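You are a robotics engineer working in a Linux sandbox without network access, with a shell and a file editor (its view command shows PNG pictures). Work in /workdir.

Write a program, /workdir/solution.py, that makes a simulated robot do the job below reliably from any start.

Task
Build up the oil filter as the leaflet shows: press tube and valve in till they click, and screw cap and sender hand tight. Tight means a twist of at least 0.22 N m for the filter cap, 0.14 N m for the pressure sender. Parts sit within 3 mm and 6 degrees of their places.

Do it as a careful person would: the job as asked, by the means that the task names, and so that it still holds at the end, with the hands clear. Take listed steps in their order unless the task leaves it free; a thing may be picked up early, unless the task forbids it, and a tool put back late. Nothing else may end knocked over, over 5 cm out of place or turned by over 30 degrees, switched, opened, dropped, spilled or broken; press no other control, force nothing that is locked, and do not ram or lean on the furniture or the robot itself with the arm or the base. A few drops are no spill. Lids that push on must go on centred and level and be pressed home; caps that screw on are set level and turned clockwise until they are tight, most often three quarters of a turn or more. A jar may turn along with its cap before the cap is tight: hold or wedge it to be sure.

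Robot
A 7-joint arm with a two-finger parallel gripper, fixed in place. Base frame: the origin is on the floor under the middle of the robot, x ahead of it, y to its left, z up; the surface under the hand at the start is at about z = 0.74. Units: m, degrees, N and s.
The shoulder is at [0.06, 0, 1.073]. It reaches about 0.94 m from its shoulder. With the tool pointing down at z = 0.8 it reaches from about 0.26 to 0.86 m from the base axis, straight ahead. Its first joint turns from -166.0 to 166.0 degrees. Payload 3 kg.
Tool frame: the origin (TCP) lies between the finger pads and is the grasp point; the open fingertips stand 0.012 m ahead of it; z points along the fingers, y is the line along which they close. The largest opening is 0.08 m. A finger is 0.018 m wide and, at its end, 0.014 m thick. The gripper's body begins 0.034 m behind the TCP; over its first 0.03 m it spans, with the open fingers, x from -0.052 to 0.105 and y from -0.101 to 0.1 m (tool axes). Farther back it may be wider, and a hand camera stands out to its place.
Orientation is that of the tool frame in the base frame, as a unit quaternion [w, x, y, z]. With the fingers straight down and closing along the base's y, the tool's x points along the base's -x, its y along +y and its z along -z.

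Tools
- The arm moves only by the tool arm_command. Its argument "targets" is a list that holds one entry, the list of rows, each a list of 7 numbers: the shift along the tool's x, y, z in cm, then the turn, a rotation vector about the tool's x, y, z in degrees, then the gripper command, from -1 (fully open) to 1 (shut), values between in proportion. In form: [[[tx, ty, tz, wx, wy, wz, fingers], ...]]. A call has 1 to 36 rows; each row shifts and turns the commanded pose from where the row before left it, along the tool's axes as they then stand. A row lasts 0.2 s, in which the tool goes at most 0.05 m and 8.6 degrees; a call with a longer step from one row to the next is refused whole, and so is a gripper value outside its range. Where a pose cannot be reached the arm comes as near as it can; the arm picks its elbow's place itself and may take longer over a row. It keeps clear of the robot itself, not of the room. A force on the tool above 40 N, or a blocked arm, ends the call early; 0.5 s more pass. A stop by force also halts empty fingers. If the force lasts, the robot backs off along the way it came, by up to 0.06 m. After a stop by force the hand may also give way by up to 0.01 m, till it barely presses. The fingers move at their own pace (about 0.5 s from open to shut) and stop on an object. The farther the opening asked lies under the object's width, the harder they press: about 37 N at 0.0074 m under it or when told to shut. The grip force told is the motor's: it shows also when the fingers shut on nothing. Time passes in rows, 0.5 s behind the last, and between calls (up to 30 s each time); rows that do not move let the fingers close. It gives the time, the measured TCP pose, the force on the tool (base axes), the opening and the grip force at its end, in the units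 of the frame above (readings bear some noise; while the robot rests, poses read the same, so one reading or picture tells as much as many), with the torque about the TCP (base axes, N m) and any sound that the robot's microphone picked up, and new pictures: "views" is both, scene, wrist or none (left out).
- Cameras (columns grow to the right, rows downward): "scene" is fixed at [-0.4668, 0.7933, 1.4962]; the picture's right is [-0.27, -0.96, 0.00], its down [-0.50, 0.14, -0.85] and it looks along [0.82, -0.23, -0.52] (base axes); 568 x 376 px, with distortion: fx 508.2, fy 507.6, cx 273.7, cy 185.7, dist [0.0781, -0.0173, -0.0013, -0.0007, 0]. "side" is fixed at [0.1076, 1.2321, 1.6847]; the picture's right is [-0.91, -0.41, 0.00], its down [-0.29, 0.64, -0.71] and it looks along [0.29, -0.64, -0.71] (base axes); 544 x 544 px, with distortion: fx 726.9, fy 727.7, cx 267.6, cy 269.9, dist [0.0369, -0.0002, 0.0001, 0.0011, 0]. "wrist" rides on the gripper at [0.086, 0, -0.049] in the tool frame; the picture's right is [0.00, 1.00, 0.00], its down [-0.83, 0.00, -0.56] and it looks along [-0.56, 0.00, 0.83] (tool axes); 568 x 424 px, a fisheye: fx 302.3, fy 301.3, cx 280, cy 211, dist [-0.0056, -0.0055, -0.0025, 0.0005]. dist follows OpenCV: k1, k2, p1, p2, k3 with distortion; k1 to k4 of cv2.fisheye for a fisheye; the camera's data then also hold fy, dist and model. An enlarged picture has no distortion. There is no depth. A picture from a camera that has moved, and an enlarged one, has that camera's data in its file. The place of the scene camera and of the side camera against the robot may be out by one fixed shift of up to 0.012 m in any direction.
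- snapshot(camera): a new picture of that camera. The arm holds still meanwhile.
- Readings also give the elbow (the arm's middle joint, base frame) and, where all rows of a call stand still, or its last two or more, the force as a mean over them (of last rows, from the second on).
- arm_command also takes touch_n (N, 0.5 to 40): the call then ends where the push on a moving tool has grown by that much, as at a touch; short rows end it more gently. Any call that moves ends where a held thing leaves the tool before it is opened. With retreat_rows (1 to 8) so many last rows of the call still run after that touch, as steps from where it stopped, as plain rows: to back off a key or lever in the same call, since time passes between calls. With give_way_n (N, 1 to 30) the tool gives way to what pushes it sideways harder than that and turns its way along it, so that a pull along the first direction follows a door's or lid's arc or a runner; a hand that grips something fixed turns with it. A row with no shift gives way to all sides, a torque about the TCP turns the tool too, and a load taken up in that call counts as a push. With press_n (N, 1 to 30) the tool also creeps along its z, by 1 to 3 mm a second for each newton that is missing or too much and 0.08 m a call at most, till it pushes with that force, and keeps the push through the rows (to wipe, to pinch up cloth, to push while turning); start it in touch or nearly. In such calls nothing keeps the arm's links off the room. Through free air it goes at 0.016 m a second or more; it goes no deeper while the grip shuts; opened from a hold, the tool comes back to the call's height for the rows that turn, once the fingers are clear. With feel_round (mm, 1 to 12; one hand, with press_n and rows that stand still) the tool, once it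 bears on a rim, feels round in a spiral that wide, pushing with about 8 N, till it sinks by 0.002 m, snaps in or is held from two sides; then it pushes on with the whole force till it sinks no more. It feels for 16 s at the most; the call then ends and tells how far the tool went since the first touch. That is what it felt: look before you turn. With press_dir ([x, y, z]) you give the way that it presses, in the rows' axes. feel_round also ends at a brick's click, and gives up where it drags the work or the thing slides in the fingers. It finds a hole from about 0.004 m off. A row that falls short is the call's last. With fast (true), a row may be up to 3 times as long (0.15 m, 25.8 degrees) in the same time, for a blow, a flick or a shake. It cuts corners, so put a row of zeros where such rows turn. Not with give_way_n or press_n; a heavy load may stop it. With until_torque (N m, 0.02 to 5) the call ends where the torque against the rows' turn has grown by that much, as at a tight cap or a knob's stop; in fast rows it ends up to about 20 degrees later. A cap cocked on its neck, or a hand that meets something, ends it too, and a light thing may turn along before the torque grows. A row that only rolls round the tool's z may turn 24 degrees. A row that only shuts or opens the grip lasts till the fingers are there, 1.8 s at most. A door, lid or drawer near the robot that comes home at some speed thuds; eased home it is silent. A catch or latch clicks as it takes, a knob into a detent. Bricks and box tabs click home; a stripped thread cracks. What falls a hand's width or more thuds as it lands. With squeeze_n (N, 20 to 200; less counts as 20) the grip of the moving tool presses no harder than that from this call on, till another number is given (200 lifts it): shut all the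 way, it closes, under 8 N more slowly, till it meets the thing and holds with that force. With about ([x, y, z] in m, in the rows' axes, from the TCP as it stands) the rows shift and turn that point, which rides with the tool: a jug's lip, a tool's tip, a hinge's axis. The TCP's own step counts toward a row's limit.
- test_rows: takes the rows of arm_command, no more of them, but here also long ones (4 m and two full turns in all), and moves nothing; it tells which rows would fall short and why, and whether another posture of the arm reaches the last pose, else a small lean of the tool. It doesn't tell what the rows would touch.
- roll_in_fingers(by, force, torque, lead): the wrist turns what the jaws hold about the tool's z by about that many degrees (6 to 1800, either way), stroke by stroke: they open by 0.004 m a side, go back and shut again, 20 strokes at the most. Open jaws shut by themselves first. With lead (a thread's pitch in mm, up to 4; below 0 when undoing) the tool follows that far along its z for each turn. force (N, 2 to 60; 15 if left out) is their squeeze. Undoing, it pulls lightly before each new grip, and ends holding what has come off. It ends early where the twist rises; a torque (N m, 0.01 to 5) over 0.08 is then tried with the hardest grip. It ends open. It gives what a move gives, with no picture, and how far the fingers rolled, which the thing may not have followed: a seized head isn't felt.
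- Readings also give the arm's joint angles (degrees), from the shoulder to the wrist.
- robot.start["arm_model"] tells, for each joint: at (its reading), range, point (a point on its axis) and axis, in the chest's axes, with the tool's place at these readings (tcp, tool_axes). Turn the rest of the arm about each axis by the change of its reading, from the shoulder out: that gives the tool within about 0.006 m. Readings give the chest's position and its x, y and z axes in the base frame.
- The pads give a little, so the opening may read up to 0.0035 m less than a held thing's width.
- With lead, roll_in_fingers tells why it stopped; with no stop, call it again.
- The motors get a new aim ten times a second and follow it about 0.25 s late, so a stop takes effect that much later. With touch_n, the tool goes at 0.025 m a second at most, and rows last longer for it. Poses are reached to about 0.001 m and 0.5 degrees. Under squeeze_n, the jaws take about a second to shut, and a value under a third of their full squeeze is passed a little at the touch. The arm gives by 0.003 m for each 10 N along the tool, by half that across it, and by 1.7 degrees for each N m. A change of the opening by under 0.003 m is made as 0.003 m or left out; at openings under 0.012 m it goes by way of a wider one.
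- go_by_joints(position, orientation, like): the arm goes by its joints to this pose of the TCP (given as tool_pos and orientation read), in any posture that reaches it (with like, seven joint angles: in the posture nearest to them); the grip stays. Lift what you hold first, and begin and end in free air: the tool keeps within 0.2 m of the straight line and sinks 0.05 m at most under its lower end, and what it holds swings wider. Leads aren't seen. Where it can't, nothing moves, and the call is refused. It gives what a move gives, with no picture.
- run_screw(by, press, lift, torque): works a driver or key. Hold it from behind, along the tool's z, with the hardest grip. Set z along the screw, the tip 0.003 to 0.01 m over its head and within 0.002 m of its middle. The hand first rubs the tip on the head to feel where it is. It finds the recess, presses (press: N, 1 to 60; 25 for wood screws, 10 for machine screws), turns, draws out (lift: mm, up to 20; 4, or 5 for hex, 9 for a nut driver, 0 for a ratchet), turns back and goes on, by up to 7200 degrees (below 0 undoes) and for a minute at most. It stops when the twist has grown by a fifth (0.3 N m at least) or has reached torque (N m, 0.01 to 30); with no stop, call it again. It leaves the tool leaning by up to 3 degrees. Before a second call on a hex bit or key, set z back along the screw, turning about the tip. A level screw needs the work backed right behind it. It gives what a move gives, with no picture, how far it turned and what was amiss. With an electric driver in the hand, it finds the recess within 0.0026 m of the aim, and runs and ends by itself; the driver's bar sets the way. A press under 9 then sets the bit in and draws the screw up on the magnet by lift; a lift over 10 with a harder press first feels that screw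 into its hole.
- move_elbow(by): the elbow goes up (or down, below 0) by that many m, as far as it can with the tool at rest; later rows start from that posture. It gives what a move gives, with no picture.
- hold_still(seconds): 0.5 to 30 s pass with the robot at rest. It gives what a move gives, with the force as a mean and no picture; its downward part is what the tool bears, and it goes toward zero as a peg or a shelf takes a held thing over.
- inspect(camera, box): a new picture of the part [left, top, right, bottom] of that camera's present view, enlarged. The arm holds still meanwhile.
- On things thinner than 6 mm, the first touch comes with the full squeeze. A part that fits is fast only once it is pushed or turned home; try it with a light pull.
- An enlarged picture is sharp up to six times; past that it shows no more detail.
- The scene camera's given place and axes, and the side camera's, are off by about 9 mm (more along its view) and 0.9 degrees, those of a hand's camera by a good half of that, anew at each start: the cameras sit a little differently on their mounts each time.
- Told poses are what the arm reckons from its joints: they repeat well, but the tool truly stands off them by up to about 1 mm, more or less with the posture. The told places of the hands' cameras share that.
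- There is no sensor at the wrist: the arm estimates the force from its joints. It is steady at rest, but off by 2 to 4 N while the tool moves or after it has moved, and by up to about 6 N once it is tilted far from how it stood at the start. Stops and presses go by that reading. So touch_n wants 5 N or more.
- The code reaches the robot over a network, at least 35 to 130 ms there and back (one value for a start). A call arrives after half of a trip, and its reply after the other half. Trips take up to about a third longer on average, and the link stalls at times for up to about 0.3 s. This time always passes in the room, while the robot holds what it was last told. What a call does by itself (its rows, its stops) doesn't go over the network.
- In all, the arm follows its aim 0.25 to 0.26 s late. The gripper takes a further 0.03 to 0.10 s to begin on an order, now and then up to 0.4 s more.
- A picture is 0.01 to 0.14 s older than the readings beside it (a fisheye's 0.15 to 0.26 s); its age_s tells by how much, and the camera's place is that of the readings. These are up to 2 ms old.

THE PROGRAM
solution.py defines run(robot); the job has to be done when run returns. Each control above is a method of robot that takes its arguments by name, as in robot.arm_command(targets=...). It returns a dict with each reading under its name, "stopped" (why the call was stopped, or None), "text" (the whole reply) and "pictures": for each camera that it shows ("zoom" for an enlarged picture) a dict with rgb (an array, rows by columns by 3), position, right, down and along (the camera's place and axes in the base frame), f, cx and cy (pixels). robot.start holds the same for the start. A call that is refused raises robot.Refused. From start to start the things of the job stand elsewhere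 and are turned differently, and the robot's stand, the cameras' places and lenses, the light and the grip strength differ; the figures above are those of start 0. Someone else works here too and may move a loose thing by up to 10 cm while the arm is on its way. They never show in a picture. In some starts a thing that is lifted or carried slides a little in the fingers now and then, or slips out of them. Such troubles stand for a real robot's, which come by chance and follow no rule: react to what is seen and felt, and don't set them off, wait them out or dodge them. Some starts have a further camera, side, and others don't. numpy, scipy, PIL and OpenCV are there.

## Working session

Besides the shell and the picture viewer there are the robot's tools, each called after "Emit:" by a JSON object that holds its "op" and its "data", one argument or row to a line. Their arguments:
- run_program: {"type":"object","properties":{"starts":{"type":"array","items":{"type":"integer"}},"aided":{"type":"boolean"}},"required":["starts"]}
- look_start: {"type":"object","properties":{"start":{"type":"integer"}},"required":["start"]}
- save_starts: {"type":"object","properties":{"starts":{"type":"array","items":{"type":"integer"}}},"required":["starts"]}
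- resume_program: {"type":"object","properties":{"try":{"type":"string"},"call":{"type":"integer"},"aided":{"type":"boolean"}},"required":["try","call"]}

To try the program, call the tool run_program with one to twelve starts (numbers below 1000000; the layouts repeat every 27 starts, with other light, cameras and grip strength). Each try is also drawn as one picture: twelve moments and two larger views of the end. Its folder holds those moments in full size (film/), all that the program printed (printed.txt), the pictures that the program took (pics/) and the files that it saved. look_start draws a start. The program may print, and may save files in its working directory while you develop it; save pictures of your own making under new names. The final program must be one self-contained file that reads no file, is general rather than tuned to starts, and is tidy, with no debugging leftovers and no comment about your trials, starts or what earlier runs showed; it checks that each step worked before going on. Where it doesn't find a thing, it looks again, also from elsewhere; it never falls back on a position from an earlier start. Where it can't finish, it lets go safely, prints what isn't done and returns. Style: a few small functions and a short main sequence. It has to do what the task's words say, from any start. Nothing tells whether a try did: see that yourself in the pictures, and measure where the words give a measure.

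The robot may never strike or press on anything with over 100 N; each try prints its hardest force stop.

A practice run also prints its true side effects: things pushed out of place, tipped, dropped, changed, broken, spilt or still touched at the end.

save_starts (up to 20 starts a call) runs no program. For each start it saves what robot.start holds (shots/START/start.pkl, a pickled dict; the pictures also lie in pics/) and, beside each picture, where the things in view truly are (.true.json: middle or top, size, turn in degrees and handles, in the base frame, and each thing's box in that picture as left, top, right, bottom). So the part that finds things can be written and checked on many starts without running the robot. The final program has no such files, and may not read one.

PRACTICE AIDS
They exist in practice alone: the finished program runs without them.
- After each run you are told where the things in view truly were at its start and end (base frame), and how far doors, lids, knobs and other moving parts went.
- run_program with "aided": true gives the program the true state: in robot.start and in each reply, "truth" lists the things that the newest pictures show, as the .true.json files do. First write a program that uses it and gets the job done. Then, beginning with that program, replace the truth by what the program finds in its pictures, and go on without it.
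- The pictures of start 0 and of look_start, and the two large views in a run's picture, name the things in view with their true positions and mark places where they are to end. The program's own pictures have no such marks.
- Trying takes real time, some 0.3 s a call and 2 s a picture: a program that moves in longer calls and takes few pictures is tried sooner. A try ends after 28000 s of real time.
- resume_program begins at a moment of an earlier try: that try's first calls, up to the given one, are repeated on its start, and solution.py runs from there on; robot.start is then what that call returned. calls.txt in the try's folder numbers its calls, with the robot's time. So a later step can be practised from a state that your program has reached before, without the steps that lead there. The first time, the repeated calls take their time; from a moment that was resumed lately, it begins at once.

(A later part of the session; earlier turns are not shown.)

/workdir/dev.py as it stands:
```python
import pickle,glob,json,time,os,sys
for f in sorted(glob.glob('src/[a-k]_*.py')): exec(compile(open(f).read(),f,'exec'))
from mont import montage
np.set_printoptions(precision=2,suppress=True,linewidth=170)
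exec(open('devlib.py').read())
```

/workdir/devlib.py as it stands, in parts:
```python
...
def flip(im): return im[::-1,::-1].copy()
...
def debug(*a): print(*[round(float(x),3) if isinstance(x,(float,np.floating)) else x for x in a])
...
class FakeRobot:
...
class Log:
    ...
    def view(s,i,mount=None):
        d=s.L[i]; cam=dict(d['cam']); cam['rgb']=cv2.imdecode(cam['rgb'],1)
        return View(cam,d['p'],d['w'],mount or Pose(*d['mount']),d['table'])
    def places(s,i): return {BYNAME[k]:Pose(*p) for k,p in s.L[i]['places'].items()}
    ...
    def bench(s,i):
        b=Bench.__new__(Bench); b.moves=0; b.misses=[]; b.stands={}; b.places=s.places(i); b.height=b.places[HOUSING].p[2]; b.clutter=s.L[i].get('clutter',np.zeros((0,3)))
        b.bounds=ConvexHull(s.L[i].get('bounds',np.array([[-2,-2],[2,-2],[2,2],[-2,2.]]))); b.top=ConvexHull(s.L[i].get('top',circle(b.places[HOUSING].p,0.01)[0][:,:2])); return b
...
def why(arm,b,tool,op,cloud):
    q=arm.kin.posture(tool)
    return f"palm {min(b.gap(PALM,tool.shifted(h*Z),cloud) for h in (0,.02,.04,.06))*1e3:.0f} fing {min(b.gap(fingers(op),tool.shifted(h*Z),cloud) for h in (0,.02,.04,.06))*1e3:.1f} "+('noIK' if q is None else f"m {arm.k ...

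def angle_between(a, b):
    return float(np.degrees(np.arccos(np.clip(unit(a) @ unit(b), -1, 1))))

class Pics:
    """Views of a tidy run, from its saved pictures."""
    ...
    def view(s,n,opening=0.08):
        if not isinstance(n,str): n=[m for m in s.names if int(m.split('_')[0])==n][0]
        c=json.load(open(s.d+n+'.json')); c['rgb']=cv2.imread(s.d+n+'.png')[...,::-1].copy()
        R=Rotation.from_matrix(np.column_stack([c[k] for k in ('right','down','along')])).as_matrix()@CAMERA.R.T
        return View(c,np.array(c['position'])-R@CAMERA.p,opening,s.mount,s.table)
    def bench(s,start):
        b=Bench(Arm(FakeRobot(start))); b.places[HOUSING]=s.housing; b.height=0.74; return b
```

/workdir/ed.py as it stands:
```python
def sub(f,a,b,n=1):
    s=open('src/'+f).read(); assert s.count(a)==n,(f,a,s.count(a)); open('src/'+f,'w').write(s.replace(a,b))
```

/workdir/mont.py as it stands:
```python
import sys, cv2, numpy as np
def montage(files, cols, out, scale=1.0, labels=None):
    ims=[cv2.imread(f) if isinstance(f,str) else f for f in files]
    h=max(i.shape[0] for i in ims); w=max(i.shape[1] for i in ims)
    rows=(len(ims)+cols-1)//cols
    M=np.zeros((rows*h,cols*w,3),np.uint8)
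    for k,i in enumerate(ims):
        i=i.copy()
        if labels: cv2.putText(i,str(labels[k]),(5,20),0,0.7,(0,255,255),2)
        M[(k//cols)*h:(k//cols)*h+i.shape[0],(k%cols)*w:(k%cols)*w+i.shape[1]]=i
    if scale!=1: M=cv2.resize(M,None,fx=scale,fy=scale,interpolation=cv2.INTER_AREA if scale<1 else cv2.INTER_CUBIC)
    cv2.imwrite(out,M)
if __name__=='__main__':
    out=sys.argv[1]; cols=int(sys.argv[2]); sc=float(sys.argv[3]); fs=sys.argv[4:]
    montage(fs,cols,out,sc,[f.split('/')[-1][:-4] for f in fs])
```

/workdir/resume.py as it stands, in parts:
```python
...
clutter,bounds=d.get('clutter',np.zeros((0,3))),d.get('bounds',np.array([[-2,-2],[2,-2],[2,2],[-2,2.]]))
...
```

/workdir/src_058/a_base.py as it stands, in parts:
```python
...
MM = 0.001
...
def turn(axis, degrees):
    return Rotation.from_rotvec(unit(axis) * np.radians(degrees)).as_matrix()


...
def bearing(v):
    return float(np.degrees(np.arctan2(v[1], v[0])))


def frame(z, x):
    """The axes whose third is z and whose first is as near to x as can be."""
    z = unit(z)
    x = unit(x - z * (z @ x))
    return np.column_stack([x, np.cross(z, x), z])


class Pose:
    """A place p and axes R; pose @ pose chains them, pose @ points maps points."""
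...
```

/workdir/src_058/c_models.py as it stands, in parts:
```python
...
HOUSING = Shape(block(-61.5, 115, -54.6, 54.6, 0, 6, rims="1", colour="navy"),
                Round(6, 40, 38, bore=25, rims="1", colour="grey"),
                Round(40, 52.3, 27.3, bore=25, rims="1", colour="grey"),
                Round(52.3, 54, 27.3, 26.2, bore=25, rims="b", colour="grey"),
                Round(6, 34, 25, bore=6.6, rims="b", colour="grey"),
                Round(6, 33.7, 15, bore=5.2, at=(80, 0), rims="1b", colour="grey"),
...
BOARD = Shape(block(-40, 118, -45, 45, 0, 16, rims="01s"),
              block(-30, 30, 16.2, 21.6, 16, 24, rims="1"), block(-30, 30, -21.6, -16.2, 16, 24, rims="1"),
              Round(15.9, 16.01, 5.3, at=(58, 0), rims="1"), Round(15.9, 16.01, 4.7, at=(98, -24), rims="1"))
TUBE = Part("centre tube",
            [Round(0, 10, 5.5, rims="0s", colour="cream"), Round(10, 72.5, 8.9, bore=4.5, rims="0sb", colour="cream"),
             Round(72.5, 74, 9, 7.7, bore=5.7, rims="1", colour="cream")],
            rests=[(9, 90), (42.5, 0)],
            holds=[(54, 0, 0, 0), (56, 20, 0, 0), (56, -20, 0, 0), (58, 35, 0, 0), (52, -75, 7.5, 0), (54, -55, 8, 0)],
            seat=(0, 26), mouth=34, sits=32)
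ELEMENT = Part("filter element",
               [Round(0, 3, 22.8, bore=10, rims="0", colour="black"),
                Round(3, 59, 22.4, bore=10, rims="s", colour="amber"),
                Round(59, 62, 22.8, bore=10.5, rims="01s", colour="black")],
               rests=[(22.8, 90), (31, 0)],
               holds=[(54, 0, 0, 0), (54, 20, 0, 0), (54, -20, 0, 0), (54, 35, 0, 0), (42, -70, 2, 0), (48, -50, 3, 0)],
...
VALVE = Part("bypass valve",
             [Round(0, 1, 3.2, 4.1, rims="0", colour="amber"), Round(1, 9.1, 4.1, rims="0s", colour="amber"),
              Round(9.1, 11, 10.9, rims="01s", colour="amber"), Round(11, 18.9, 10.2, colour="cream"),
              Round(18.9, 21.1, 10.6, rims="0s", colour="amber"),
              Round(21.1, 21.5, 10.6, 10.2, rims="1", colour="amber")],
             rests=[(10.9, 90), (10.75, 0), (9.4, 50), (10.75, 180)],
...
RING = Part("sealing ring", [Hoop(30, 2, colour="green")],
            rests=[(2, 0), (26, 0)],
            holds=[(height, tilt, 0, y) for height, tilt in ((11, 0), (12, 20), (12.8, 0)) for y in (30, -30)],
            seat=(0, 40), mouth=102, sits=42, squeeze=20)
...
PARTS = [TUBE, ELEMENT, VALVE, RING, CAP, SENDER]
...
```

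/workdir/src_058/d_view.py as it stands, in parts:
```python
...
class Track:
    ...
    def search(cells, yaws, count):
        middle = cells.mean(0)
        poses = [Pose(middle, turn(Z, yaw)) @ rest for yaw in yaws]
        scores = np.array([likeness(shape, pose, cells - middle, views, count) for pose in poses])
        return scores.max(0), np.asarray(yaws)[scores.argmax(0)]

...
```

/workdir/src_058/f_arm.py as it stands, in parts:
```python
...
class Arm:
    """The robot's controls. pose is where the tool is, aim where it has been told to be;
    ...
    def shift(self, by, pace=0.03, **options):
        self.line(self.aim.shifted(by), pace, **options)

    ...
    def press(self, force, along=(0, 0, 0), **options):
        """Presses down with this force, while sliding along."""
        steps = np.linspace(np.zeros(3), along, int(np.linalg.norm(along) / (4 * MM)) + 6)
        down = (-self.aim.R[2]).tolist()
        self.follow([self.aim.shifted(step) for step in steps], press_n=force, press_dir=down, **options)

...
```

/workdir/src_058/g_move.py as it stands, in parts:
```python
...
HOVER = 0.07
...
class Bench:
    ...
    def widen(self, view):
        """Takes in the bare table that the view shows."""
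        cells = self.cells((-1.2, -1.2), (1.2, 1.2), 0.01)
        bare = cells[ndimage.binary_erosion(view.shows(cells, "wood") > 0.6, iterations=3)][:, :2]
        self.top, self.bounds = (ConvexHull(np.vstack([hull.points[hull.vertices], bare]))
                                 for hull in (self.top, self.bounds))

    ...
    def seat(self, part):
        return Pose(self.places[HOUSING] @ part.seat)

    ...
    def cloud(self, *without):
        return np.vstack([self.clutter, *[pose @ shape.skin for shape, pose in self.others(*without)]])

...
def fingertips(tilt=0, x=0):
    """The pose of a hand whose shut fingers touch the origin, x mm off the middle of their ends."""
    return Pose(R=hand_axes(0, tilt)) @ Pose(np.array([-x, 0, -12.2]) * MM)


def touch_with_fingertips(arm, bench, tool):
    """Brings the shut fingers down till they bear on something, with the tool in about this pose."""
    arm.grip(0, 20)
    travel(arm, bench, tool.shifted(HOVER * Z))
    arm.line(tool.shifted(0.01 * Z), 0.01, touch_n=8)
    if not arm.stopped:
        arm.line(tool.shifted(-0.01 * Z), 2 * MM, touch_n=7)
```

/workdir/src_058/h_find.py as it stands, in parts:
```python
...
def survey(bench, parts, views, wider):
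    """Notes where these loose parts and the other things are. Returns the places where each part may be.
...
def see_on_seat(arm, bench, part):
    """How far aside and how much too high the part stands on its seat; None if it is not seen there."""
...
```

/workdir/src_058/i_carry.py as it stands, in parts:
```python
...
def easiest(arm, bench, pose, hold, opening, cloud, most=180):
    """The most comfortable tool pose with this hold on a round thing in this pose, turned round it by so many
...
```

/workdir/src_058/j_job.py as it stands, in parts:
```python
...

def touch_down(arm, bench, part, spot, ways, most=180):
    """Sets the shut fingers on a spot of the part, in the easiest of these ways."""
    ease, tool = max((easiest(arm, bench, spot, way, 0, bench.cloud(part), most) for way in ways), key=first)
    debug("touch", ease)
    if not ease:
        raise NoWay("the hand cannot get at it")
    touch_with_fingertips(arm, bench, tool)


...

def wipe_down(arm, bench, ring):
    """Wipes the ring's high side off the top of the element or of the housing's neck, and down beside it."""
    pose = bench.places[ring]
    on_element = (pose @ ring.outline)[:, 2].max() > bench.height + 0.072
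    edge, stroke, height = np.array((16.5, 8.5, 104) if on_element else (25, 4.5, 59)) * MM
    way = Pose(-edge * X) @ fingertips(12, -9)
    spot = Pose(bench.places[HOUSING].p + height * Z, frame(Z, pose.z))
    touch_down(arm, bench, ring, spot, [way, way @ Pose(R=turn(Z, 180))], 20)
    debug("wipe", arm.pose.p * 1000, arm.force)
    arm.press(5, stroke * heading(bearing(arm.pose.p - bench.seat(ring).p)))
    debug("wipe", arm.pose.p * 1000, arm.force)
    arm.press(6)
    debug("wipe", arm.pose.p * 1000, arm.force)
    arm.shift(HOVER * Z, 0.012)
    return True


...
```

View /workdir/runs/058_start544/film.png

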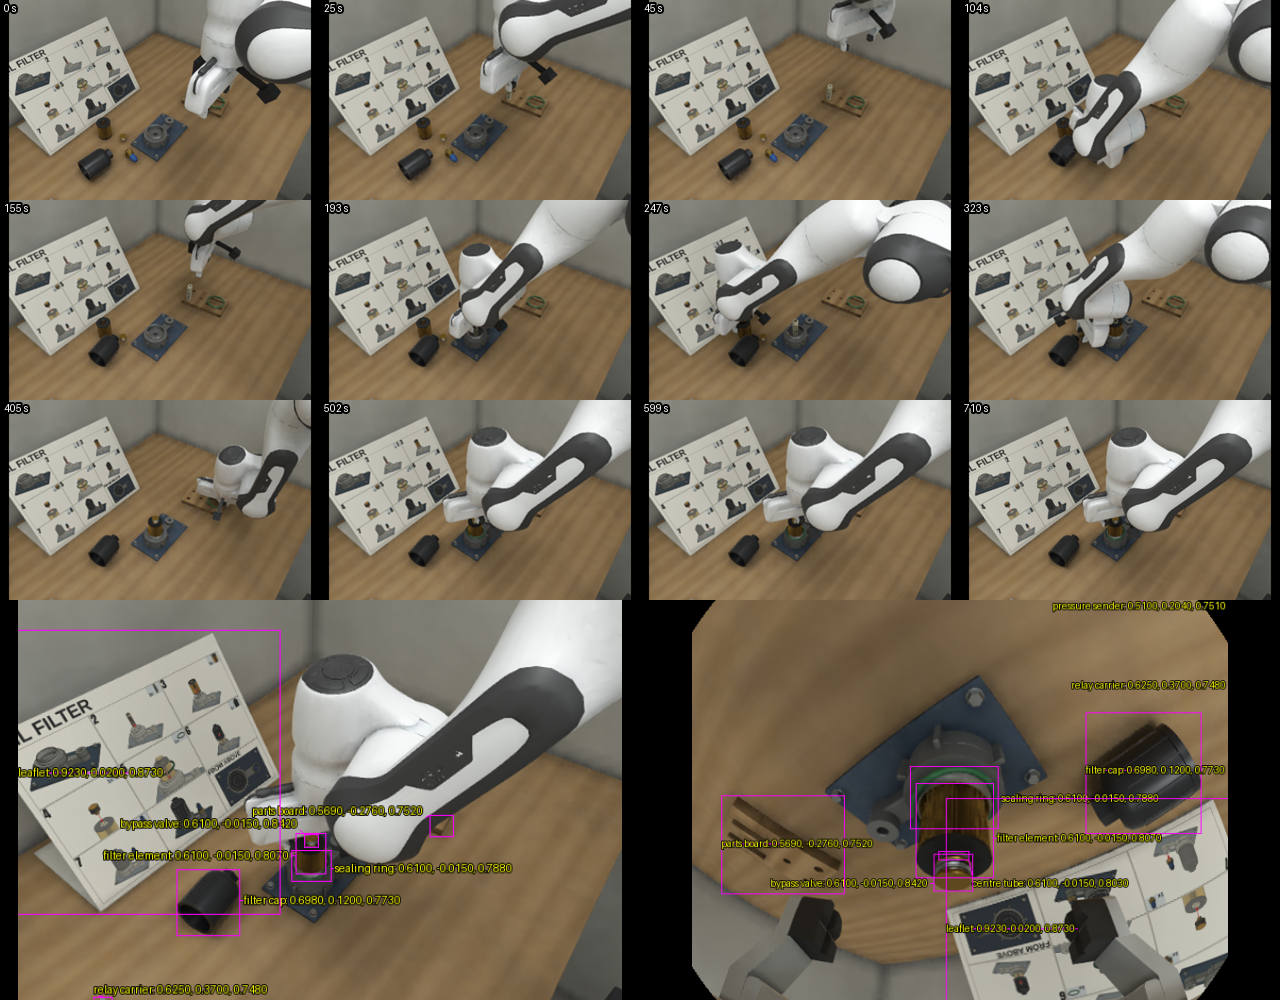

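```bash
cd /workdir; cp -r runs/058_start544/pics /workdir/pics544; cat > x22.py <<'E'
exec(open('dev.py').read())
P=Pics('058_start544',Pose([0.61,-0.015,0.74],turn(Z,-90))); print(P.housing.p,bearing(P.housing.R[:,0]))
b=P.bench(544)
for p in (TUBE,ELEMENT,VALVE): b.places[p]=b.seat(p)
class A:
    def grip(s,o): pass
pairs=[(246,249),(260,262),(274,276),(287,289),(300,302),(314,316),(327,329),(340,342),(353,355),(366,368)]
ims=[]
for a in pairs:
    V=[P.view(i) for i in a]; close_views=lambda *x: V
    st=see_on_seat(A(),b,RING); print(a,st and np.array(st)*1e3, st and bearing(b.places[RING].z), st and angle_between(b.places[RING].z,Z))
    ims+=[cv2.resize(flip(v.rgb[...,::-1]),(400,400)) for v in V]
cv2.imwrite('v/a.png',np.vstack([np.hstack(ims[0:4]),np.hstack(ims[4:8]),np.hstack(ims[16:20])]))
E
python x22.py
```

```text
[ 0.61 -0.01  0.74] -89.8373106977793
seat sealing ring 0.938 0.678 [-0.17 -0.26  7.12] 13.214  -82.449
(246, 249) [ 0.72 14.38] -82.44882006839472 13.2138691912653
seat sealing ring 0.886 0.651 [-0.13 -0.02  6.71] 10.535  -15.238
(260, 262) [ 0.49 12.52] -15.238034863587034 10.534810977768654
seat sealing ring 0.926 0.63 [-0.53 -0.59  7.49] 12.056  -106.872
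(274, 276) [ 1.18 14.13] -106.87220669396517 12.056356789038572
seat sealing ring 0.93 0.682 [0.16 0.14 6.39] 8.267  158.547
(287, 289) [ 0.43 10.97] 158.54721755997952 8.267294570673805
seat sealing ring 0.9 0.665 [ 0.62 -0.03  6.06] 9.416  -34.819
(300, 302) [ 0.92 11.26] -34.819198063093395 9.415659218682729
seat sealing ring 0.948 0.699 [0.08 0.19 6.94] 8.425  168.578
(314, 316) [ 0.39 11.61] 168.5784552304325 8.425019818122733
seat sealing ring 0.914 0.669 [ 0.05 -0.2   6.99] 10.99  -54.055
(327, 329) [ 0.58 13.05] -54.05500465286091 10.990091631340924
seat sealing ring 0.919 0.654 [0.01 0.57 6.59] 11.093  74.896
(340, 342) [ 0.95 12.7 ] 74.89575661180616 11.09272749308943
seat sealing ring 0.938 0.64 [-0.23 -0.63  6.73] 9.584  -94.109
(353, 355) [ 0.99 12.02] -94.10878385469957 9.583803072007413
seat sealing ring 0.932 0.648 [-0.68  0.12  6.13] 10.917  83.986
(366, 368) [ 0.81 12.15] 83.98562839638878 10.917462211631104
```

View /workdir/v/a.png

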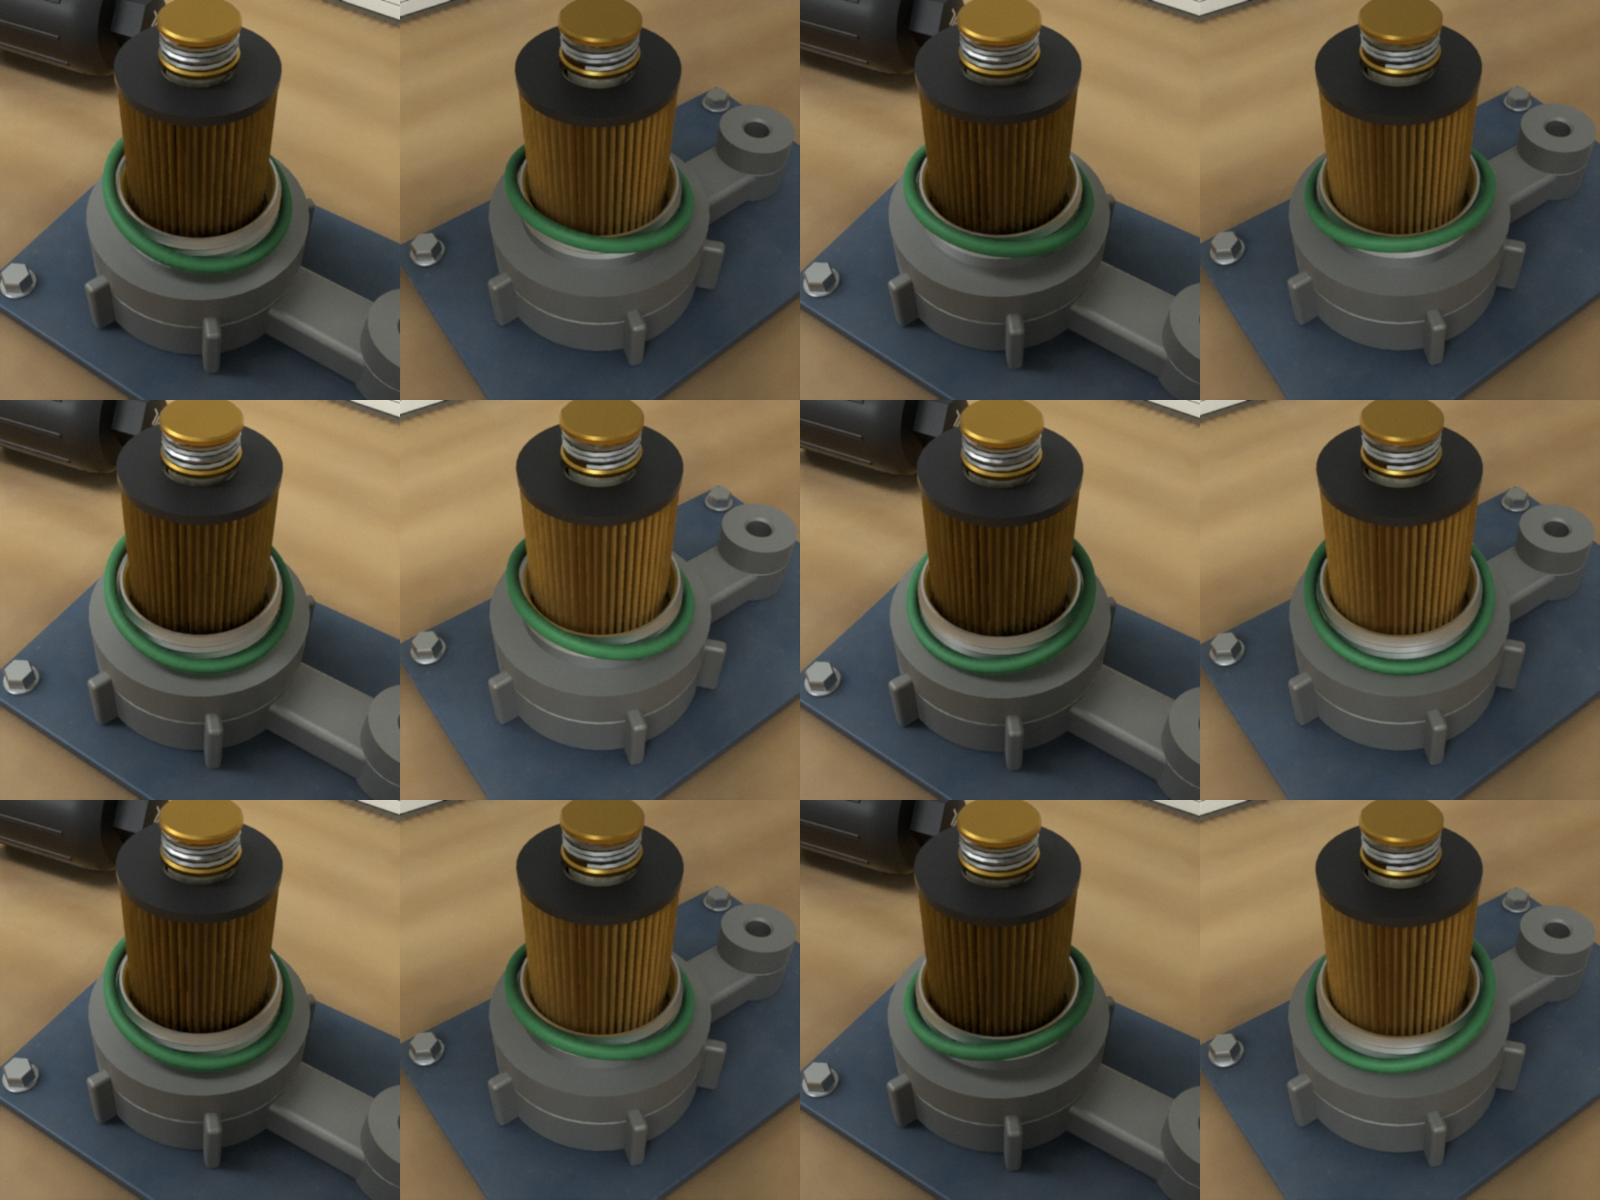

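```bash
cd /workdir; for f in runs/0[345]*/debug.txt; do if grep -q "^wipe\|wipe_down" $f; then echo $f; grep -E "seat sealing ring|^wipe" $f | sed 's/.*close_views\]//' | cut -c1-130 | head -14; fi; done | head -150
```

```text
runs/040_start2/debug.txt
seat sealing ring 0.877 0.627 [1.37 1.02 5.23] 10.561 ERR [ 0.8  1.4 -1.8] tilt 10.6/11 92.551
wipe [443.2 525.8 807.6] [-2.2 -1.7  1.4]
wipe [443.6 520.9 803.4] [-0.7  0.4  0.8]
wipe [443.4 521.2 796.7] [-0.1 -1.   1. ]
seat sealing ring 0.936 0.592 [-1.26  0.32  1.55] 0.894 ERR [-1.8 -0.3  1.5] tilt 0.9/0 76.107
runs/041_start12/debug.txt
seat sealing ring 0.92 0.62 [ 2.01 -0.92  8.89] 15.917 ERR [-0.4  0.4 -0.4] tilt 15.9/17 -31.58
wipe [411.  510.5 804.3] [-0.5  2.1  0.9]
wipe [406.7 513.2 800.9] [0.4 2.  1.6]
wipe [407.3 513.7 800.1] [-2.1  0.2  6.6]
seat sealing ring 0.948 0.598 [-0.42  0.38  0.32] 0.827 ERR [ 0.2 -0.3  0. ] tilt 0.8/0 -42.522
runs/042_start45/debug.txt
seat sealing ring 0.844 0.641 [-1.87  0.27  7.68] 12.308 ERR [-1.9  0.6  0.9] tilt 12.3/12 142.109
wipe [466.3 535.6 808. ] [-1.5 -0.2  0.9]
wipe [469.8 531.9 800.4] [-1.2  1.4  0. ]
wipe [469.7 532.2 799.4] [-1.1 -0.3  5.9]
seat sealing ring 0.912 0.628 [-0.62  0.47  6.31] 9.388 ERR [-0.6  0.8  0.5] tilt 9.4/10 18.053
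wipe [412.6 540.  804.6] [-1.  -1.4  1.7]
wipe [409.7 537.3 800.8] [-0.1 -1.   1.3]
wipe [410.1 537.9 799.9] [-1.1 -2.7  5.3]
seat sealing ring 0.914 0.575 [-0.76 -0.2   0.31] 0.477 ERR [-0.8  0.1  0.5] tilt 0.5/0 -1.498
runs/042_start49/debug.txt
seat sealing ring 0.848 0.661 [-2.91 -0.2   8.49] 13.757 ERR [ 0.7  0.7 -0.2] tilt 13.8/17 -178.211
wipe [443.  528.1 804.5] [-1.7 -0.1  3. ]
wipe [447.9 527.9 800.6] [-3.   0.1  1.8]
wipe [447.8 528.1 795.1] [-0.7 -0.2  3.4]
seat sealing ring 0.966 0.597 [ 0.33  0.51 -0.16] 0.513 ERR [-0.1  0.4  0.1] tilt 0.5/0 -72.088
runs/042_start52/debug.txt
seat sealing ring 0.939 0.657 [-0.69  0.11  6.9 ] 13.981 ERR [-0.6 -0.  -0.7] tilt 14.0/13 -172.208
wipe [441.9 590.4 809. ] [-0.9 -0.9 -0.1]
wipe [446.1 589.  801.1] [-1.  -0.1  1.1]
wipe [445.9 589.9 795.5] [-3.1 -3.   5. ]
seat sealing ring 0.987 0.66 [ 0.   -0.24  5.93] 9.997 ERR [ 0.1 -0.4  0.3] tilt 10.0/10 -15.032
wipe [369.9 595.  806.6] [-2.1 -0.5 -0.1]
wipe [365.2 594.3 798.9] [-0.1 -0.5  0.6]
wipe [365.1 594.7 795. ] [-2.4 -3.8  6.7]
seat sealing ring 0.957 0.612 [-0.48  0.32 -0.89] 0.564 ERR [-0.4  0.2 -0.5] tilt 0.6/0 -92.43
runs/043_start26/debug.txt
seat sealing ring 0.94 0.664 [-1.27 -0.45  8.43] 14.051 ERR [-0.6 -0.2  0.3] tilt 14.1/14 -152.896
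wipe [473.6 508.3 804.3] [-1.2  0.3  1.6]
wipe [478.2 510.3 799.5] [-1.4  1.3  0.5]
wipe [478.2 510.6 794.8] [-1.9 -0.4  5.7]
seat sealing ring 0.962 0.602 [0.3  0.6  0.39] 0.608 ERR [-0.  -0.2  0.3] tilt 0.6/0 129.494
runs/043_start62/debug.txt
seat sealing ring 0.869 0.642 [-0.15  0.25  6.85] 11.307 ERR [ 0.2 -0.1  0.5] tilt 11.3/12 -10.328
wipe [371.4 533.1 808.3] [ 0.6 -1.2 -0.1]
wipe [366.7 534.6 800. ] [ 0.4  0.1 -1.7]
wipe [366.8 534.  794.9] [-0.6 -4.   6.6]
seat sealing ring 0.938 0.614 [-0.81 -0.82  0.97] 0.661 ERR [ 0.5 -1.2  1.6] tilt 0.7/0 101.786
runs/050_start276/debug.txt
seat sealing ring 0.982 0.688 [-0.25 -0.68  6.47] 11.196  -87.758
wipe [403.7 633.9 808. ] [ 0.1 -0.2  0.3]
wipe [403.8 638.5 805.3] [-0.2  1.   2.4]
wipe [403.  638.5 795. ] [-2.7  0.2  5.5]
seat sealing ring 0.914 0.689 [-0.43  0.28  7.07] 13.476  77.878
wipe [397.4 562.  807.5] [ 0.9 -0.2 -1. ]
wipe [396.2 557.8 800. ] [0.8 0.1 0.1]
wipe [396.7 558.  794.3] [-0.6 -2.1  5.2]
seat sealing ring 0.947 0.619 [-0.42 -0.27 -0.54] 0.285  -146.107
runs/050_start438/debug.txt
seat sealing ring 0.952 0.645 [ 0.4 -0.1  6.3] 11.027  -51.08
wipe [375.6 616.2 808.1] [-1.3  0.   1.4]
wipe [371.5 618.2 803.1] [ 0.1 -0.4  1.1]
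wipe [371.4 619.2 798. ] [-2.5 -0.6  5.7]
seat sealing ring 0.929 0.67 [-0.41  0.09  6.04] 11.658  -160.813
wipe [440.9 609.5 808.7] [0.2 1.6 1.4]
wipe [444.7 611.  804. ] [-0.2  0.   1.6]
wipe [445.7 610.7 795. ] [-1.7 -2.   6.4]
seat sealing ring 0.947 0.58 [-0.07  0.66 -0.18] 0.673  101.012
runs/050_start446/debug.txt
seat sealing ring 0.895 0.664 [1.04 0.68 5.82] 11.933  -95.344
wipe [398.  633.3 807.5] [0.1 0.8 1.5]
wipe [396.5 636.5 802.5] [ 0.1 -1.4  0.4]
wipe [396.5 636.6 795.8] [-2.8 -2.9  6.6]
seat sealing ring 0.956 0.635 [0.13 0.57 6.27] 9.955  104.099
wipe [416.5 562.1 807.2] [ 0.2 -1.5  1.6]
wipe [417.7 557.5 799.7] [ 1.6 -0.1  1.3]
wipe [417.1 557.8 795.9] [-1.3 -0.6  5.7]
seat sealing ring 0.935 0.641 [1.05 0.73 5.22] 9.665  -85.231
wipe [391.9 630.9 807.2] [ 0.6 -0.4  0.4]
wipe [389.9 634.7 801.7] [ 1.8 -0.3  1.2]
wipe [390.  634.9 795.5] [-2.3 -3.2  5.1]
seat sealing ring 0.94 0.643 [0.02 0.5  5.51] 10.073  116.87
wipe [411.9 560.7 807.2] [-0.1 -1.7  1.7]
runs/054_start425/debug.txt
seat sealing ring 0.872 0.751 [-2.04 -2.11 41.1 ] 42.378  -129.671
wipe [630.9  58.8 848.2] [ 0.7 -1.5  1.9]
wipe [632.7  62.6 844.8] [-1.1 -2.   1.1]
wipe [633.6  61.9 837.3] [-1.2 -2.5  0.7]
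seat sealing ring 0.868 0.755 [-1.83 -2.08 40.89] 42.175  -129.742
wipe [630.4  59.  848.2] [-1.2 -1.9  1. ]
wipe [633.6  62.1 845. ] [-1.4 -2.1  1.1]
wipe [633.7  62.3 835.8] [ 0.2 -1.4  1. ]
seat sealing ring 0.854 0.75 [-1.85 -2.24 41.04] 42.066  -129.788
wipe [630.5  58.6 848.4] [-1.4 -1.3  0.6]
wipe [633.8  61.9 843.7] [-1.2 -2.3 -0.2]
wipe [633.5  62.2 828.9] [-2.2 -3.2 -0.4]
seat sealing ring 0.901 0.754 [-1.79 -2.3  40.97] 42.231  -129.709
runs/055_start425/debug.txt
seat sealing ring 0.809 0.691 [-0.52 -2.68 40.78] 41.717  -98.193
wipe [614.7  62.3 855.8] [-0.2 -0.2  2.9]
wipe [615.2  70.3 851.2] [-0.8 -0.5  1.9]
wipe [616.   71.5 845.9] [-0.2  0.9  2.4]
seat sealing ring 0.925 0.649 [-0.18 -0.81  7.56] 13.649  -90.883
wipe [598.3  68.7 804.4] [-1.  -1.9  1.6]
wipe [596.3  73.2 802. ] [-1.4 -2.2  1. ]
wipe [596.5  73.2 796. ] [-1.2 -2.1  2. ]
seat sealing ring 0.975 0.617 [-0.37  1.08 -0.12] 0.397  -134.284
runs/056_start503/debug.txt
seat sealing ring 0.966 0.643 [-0.88  0.35  7.24] 14.575  172.083
wipe [585.2 451.2 809.1] [-1.7 -0.7 -0.8]
wipe [589.1 450.9 795. ] [-1.   0.3  1.5]
wipe [589.1 451.  794.9] [-3.5 -1.   6.6]
seat sealing ring 0.91 0.629 [ 0.61  0.14 -0.24] 1.231  110.406
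```

```bash
cd /workdir; python - <<'E'
from ed import sub
sub('g_move.py','''    """The pose of a hand whose shut fingers touch the origin, x mm off the middle of their ends."""''','''    """The pose of a hand whose fingers' ends are at the origin, x mm off their middle."""''')
sub('g_move.py','''def touch_with_fingertips(arm, bench, tool):
    """Brings the shut fingers down till they bear on something, with the tool in about this pose."""
    arm.grip(0, 20)
''','''def touch_with_fingertips(arm, bench, tool, opening=0):
    """Brings the fingers down till they bear on something, with the tool in about this pose."""
    arm.grip(opening, 20)
''')
sub('j_job.py','''def touch_down(arm, bench, part, spot, ways, most=180):
    """Sets the shut fingers on a spot of the part, in the easiest of these ways."""
    ease, tool = max((easiest(arm, bench, spot, way, 0, bench.cloud(part), most) for way in ways), key=first)
''','''def touch_down(arm, bench, part, spot, ways, most=180, opening=0):
    """Sets the fingertips on a spot of the part, in the easiest of these ways."""
    ease, tool = max((easiest(arm, bench, spot, way, opening, bench.cloud(part), most) for way in ways), key=first)
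''')
sub('j_job.py','''    touch_with_fingertips(arm, bench, tool)


def push_home''','''    touch_with_fingertips(arm, bench, tool, opening)


def push_home''')
sub('j_job.py','''def wipe_down(arm, bench, ring):''','''def press_ring(arm, bench, ring):
    """Presses two opposite sides of the ring down, with the fingers astride of the housing's neck."""
    top = bench.seat(ring) @ (2 * ring.middle)
    ways = [fingertips(tilt, -8.5) for tilt in (-70, -78)]
    touch_down(arm, bench, ring, Pose(top, frame(Z, top)), ways, opening=0.058)
    debug("astride", arm.pose.p * 1000, (arm.pose @ (np.array([-8.5, 0, 12.2]) * MM) - top) * 1000, arm.force, arm.width)
    arm.press(10)
    debug("astride", arm.pose.p * 1000, (arm.pose @ (np.array([-8.5, 0, 12.2]) * MM) - top) * 1000, arm.force, arm.width)
    arm.shift(HOVER * Z, 0.012)
    return True


def wipe_down(arm, bench, ring):''')
E
cat > x23.py <<'E'
# comfort of the two-finger press in the logged benches at the moment of the ring's seat check
exec(open('dev.py').read())
import re
for d in sorted(glob.glob('runs/05[06]_*')+glob.glob('runs/04[1-3]_*'))[::2]:
    L=Log(d); s=int(d.split('start')[1]); txt=open(d+'/debug.txt').read()
    m=re.search(r'\[pic (\d+) close_views\]seat sealing ring',txt)
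    if not m: continue
    b=L.bench(int(m[1])); arm=Arm(FakeRobot(s)); top=b.seat(RING)@(2*RING.middle); out=[]
    for tilt in (-62,-70,-78):
        e,tool=easiest(arm,b,Pose(top,frame(Z,top)),fingertips(tilt,-8.5),0.058,b.cloud(RING))
        out.append(f"{tilt}: {e:.2f} "+(why(arm,b,tool,0.058,b.cloud(RING)) if tool else ''))
    print(d[5:],s%27,' | '.join(out))
E
python x23.py
```

```text
041_start12 12 -62: 0.11 palm 6 fing 1.7 m 36 arm 111 | -70: 0.53 palm 12 fing 1.7 m 29 arm 99 | -78: 0.18 palm 8 fing 1.7 noIKTraceback (most recent call last):
  File "/workdir/x23.py", line 5, in <module>
    L=Log(d); s=int(d.split('start')[1]); txt=open(d+'/debug.txt').read()
  File "<string>", line 51, in __init__
FileNotFoundError: [Errno 2] No such file or directory: 'runs/041_start18/log.pkl'
```

```bash
cd /workdir; ls runs/*/log.pkl | wc -l; sed -i "s/^    L=Log(d); s=/    if not os.path.exists(d+'\/log.pkl'): continue\n    L=Log(d); s=/; s/\[::2\]:/:/; s/(-62,-70,-78)/(-66,-71,-76)/" x23.py; python x23.py
```

```text
69
041_start12 12 -66: 0.34 palm 9 fing 1.7 m 33 arm 111 | -71: 0.52 palm 12 fing 1.7 m 28 arm 96 | -76: 0.35 palm 10 fing 1.7 noIK
042_start13 13 -66: 0.30 palm 9 fing 1.7 m 19 arm 66 | -71: 0.55 palm 12 fing 1.7 m 23 arm 81 | -76: 0.35 palm 10 fing 1.7 m 54 arm 84
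042_start15 15 -66: 0.29 palm 9 fing 1.7 m 41 arm 70 | -71: 0.52 palm 12 fing 1.7 m 23 arm 76 | -76: 0.40 palm 10 fing 1.7 m 16 arm 58
042_start28 1 -66: 0.30 palm 9 fing 1.7 m 55 arm 111 | -71: 0.52 palm 12 fing 1.7 m 38 arm 63 | -76: 0.41 palm 10 fing 1.7 m 40 arm 41
042_start41 14 -66: 0.32 palm 9 fing 1.7 m 21 arm 101 | -71: 0.51 palm 12 fing 1.7 m 30 arm 76 | -76: 0.33 palm 10 fing 1.7 m 44 arm 114
042_start45 18 -66: 0.36 palm 10 fing 1.7 m 53 arm 98 | -71: 0.47 palm 11 fing 1.7 m 33 arm 97 | -76: 0.40 palm 10 fing 1.7 m 17 arm 84
042_start49 22 -66: 0.30 palm 9 fing 1.7 m 43 arm 111 | -71: 0.53 palm 12 fing 1.7 m 27 arm 111 | -76: 0.40 palm 10 fing 1.7 m 32 arm 91
042_start59 5 -66: 0.31 palm 9 fing 1.7 m 47 arm 111 | -71: 0.49 palm 12 fing 1.7 m 52 arm 108 | -76: 0.29 palm 9 fing 1.7 m 45 arm 94
043_start16 16 -66: 0.31 palm 9 fing 1.7 m 58 arm 100 | -71: 0.52 palm 12 fing 1.7 m 14 arm 93 | -76: 0.38 palm 10 fing 1.7 m 45 arm 89
043_start17 17 -66: 0.23 palm 8 fing 1.7 m 47 arm 111 | -71: 0.49 palm 12 fing 1.7 m 52 arm 113 | -76: 0.29 palm 9 fing 1.7 m 45 arm 113
043_start20 20 -66: 0.29 palm 9 fing 1.7 m 45 arm 111 | -71: 0.54 palm 12 fing 1.7 m 30 arm 90 | -76: 0.18 palm 8 fing 1.7 m 42 arm 102
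043_start21 21 -66: 0.30 palm 9 fing 1.7 m 47 arm 111 | -71: 0.52 palm 12 fing 1.7 m 26 arm 69 | -76: 0.39 palm 10 fing 1.7 m 31 arm 76
043_start23 23 -66: 0.27 palm 8 fing 1.7 m 40 arm 112 | -71: 0.55 palm 12 fing 1.7 m 30 arm 101 | -76: 0.41 palm 10 fing 1.7 m 50 arm 105
043_start26 26 -66: 0.31 palm 9 fing 1.7 m 42 arm 111 | -71: 0.49 palm 13 fing 1.7 m 42 arm 113 | -76: 0.35 palm 10 fing 1.7 noIK
043_start34 7 -66: 0.31 palm 9 fing 1.7 m 10 arm 72 | -71: 0.52 palm 12 fing 1.7 m 27 arm 107 | -76: 0.41 palm 10 fing 1.7 m 32 arm 92
050_start420 15 -66: 0.36 palm 10 fing 1.7 m 52 arm 93 | -71: 0.52 palm 13 fing 1.7 m 23 arm 76 | -76: 0.39 palm 10 fing 1.7 m 17 arm 58
050_start453 21 -66: 0.28 palm 9 fing 1.7 m 14 arm 68 | -71: 0.52 palm 12 fing 1.7 m 26 arm 69 | -76: 0.36 palm 10 fing 1.7 m 31 arm 75
050_start459 0 -66: 0.31 palm 9 fing 1.7 noIK | -71: 0.52 palm 12 fing 1.7 m 42 arm 95 | -76: 0.35 palm 10 fing 1.7 noIK
056_start500 14 -66: 0.31 palm 9 fing 1.7 m 49 arm 112 | -71: 0.52 palm 12 fing 1.7 m 30 arm 76 | -76: 0.33 palm 10 fing 1.7 m 44 arm 114
056_start501 15 -66: 0.36 palm 10 fing 1.7 m 10 arm 66 | -71: 0.52 palm 12 fing 1.7 m 23 arm 76 | -76: 0.40 palm 10 fing 1.7 m 16 arm 58
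056_start502 16 -66: 0.35 palm 9 fing 1.7 m 25 arm 108 | -71: 0.52 palm 12 fing 1.7 m 14 arm 93 | -76: 0.37 palm 10 fing 1.7 m 45 arm 90
056_start503 17 -66: 0.28 palm 9 fing 1.7 m 47 arm 111 | -71: 0.49 palm 12 fing 1.7 m 52 arm 114 | -76: 0.29 palm 9 fing 1.7 m 45 arm 113
056_start506 20 -66: 0.33 palm 10 fing 1.7 m 42 arm 111 | -71: 0.54 palm 12 fing 1.7 m 30 arm 91 | -76: 0.20 palm 8 fing 1.7 m 42 arm 103
056_start507 21 -66: 0.29 palm 9 fing 1.7 m 52 arm 113 | -71: 0.52 palm 12 fing 1.7 m 34 arm 90 | -76: 0.34 palm 9 fing 1.7 m 31 arm 75
056_start508 22 -66: 0.33 palm 9 fing 1.7 m 19 arm 107 | -71: 0.52 palm 12 fing 1.7 m 27 arm 111 | -76: 0.41 palm 10 fing 1.7 m 32 arm 92
```

```bash
cd /workdir; python - <<'E'
from ed import sub
sub('j_job.py','''    ways = [fingertips(tilt, -8.5) for tilt in (-70, -78)]
    touch_down(arm, bench, ring, Pose(top, frame(Z, top)), ways, opening=0.058)
''','''    touch_down(arm, bench, ring, Pose(top, frame(Z, top)), [fingertips(-71, -8.5)], opening=0.058)
''')
E
cat > fakelog.py <<'E'
# usage: fakelog.py run x y yaw nparts  -> runs/RUN/log.pkl with one entry, from the saved pictures of a tidy run
exec(open('dev.py').read())
run=sys.argv[1]; x,y,yaw=map(float,sys.argv[2:5]); n=int(sys.argv[5]); s=int(run.split('start')[1])
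P=Pics(run,Pose([x,y,0.74],turn(Z,yaw))); b=P.bench(s)
for p in PARTS[:n]: b.places[p]=b.seat(p)
W=[m for m in P.names if 'wrist' in m]; views=[P.view(m) for m in W]
for v in views: b.widen(v)
survey(b,PARTS[n:],views[-4:],False)
cam=dict(views[-1].lens); cam['rgb']=cv2.imencode('.jpg',cam['rgb'])[1]
nm={HOUSING:'housing',BOARD:'board'}
e=dict(cam=cam,places={nm.get(k) or k.name:(p.p,p.R) for k,p in b.places.items()},mount=(P.mount.p,P.mount.R),table=P.table,clutter=b.clutter,bounds=b.bounds.points[b.bounds.vertices],top=b.top.points[b.top.vertices])
pickle.dump(dict(views=[e]),open(f'runs/{run}/log.pkl','wb')); print(P.housing.p*1e3)
E
python fakelog.py 058_start544 0.61 -0.015 -90 3; cat > /tmp/body.py <<'E'
    see_on_seat(arm, bench, RING)
    for k in range(2):
        press_ring(arm, bench, RING)
        stand = see_on_seat(arm, bench, RING)
        if max(stand) < 0.003: break
E
python resume.py 058_start544 0 3 0.08 /tmp/body.py
```

```text
survey filter cap (1.47, 90, array([697., 120., 773.])) (1.19, 89, array([693., 138., 774.]))
survey sealing ring (1.68, 0, array([ 530., -282.,  766.]))
survey pressure sender (1.41, 96, array([509., 203., 751.])) (1.2, 96, array([509., 200., 751.]))
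board [0.84, 0.83, 0.53, 0.53, 0.48, 0.46] 7.236
[608.7  -14.27 740.  ]
```

Emit:
{"op": "resume_program", "data": {
  "try": "058_start544",
  "call": 218
}}

```text
start 544: the program ran to its end; ended at 490 s after 31 calls; force stops 0; side effects: none; picture: runs/059_start544/film.png
truly, at the start (base frame, m): filter element middle [0.762, 0.067, 0.771], turned 148.0 degrees; sealing ring middle [0.53, -0.281, 0.766], turned -83.0 degrees; centre tube middle [0.625, -0.245, 0.783], turned -83.0 degrees; bypass valve middle [0.697, 0.047, 0.751], turned 6.0 degrees; filter cap middle [0.683, 0.172, 0.773], turned -99.0 degrees; pressure sender middle [0.63, 0.084, 0.751], turned -99.0 degrees
truly, at the end (base frame, m): filter element middle [0.61, -0.015, 0.807], turned 142.0 degrees; sealing ring middle [0.61, -0.015, 0.789], turned 10.0 degrees; centre tube middle [0.61, -0.015, 0.803], turned -62.0 degrees; bypass valve middle [0.61, -0.015, 0.842], turned 122.0 degrees; filter cap middle [0.698, 0.12, 0.773], turned -172.0 degrees; pressure sender middle [0.51, 0.204, 0.751], turned -69.0 degrees; parts board middle [0.569, -0.276, 0.752], turned -83.0 degrees; slim relay middle [0.569, 0.344, 0.763], turned -90.0 degrees; cube relay middle [0.625, 0.344, 0.763], turned -90.0 degrees; leaflet middle [0.923, 0.02, 0.873], turned -92.0 degrees; fuse puller middle [0.681, 0.344, 0.765], turned -90.0 degrees; relay carrier middle [0.625, 0.37, 0.748], turned -90.0 degrees; cube relay middle [0.569, 0.396, 0.763], turned -90.0 degrees
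```

```bash
cd /workdir; cut -c1-220 runs/059_start544/debug.txt; cat runs/059_start544/printed.txt
```

```text
  [pic 0 close_views]  [pic 1 close_views]seat sealing ring 0.915 0.67 [ 1.27 -0.69  6.88] 12.794  -80.783
touch 0.547
astride [616.  -20.9 805.4] [ 0.8  -0.74  9.39] [0.2 1.3 1.9] 0.057
astride [616.5 -21.5 804.4] [ 1.3  -1.31  8.41] [0.8 0.3 9.8] 0.057
  [pic 2 close_views]  [pic 3 close_views]seat sealing ring 0.904 0.659 [ 0.3  -0.18  7.33] 13.294  -52.007
touch 0.547
astride [615.8 -20.4 805.5] [ 0.56 -0.29  9.49] [ 0.3  0.5 -0.3] 0.058
astride [616.6 -21.5 804.4] [ 1.37 -1.33  8.42] [ 1.4 -1.4  9.1] 0.058
  [pic 4 close_views]  [pic 5 close_views]seat sealing ring 0.902 0.644 [ 1.52 -0.36  6.46] 12.294  -48.069
time 943.982
```

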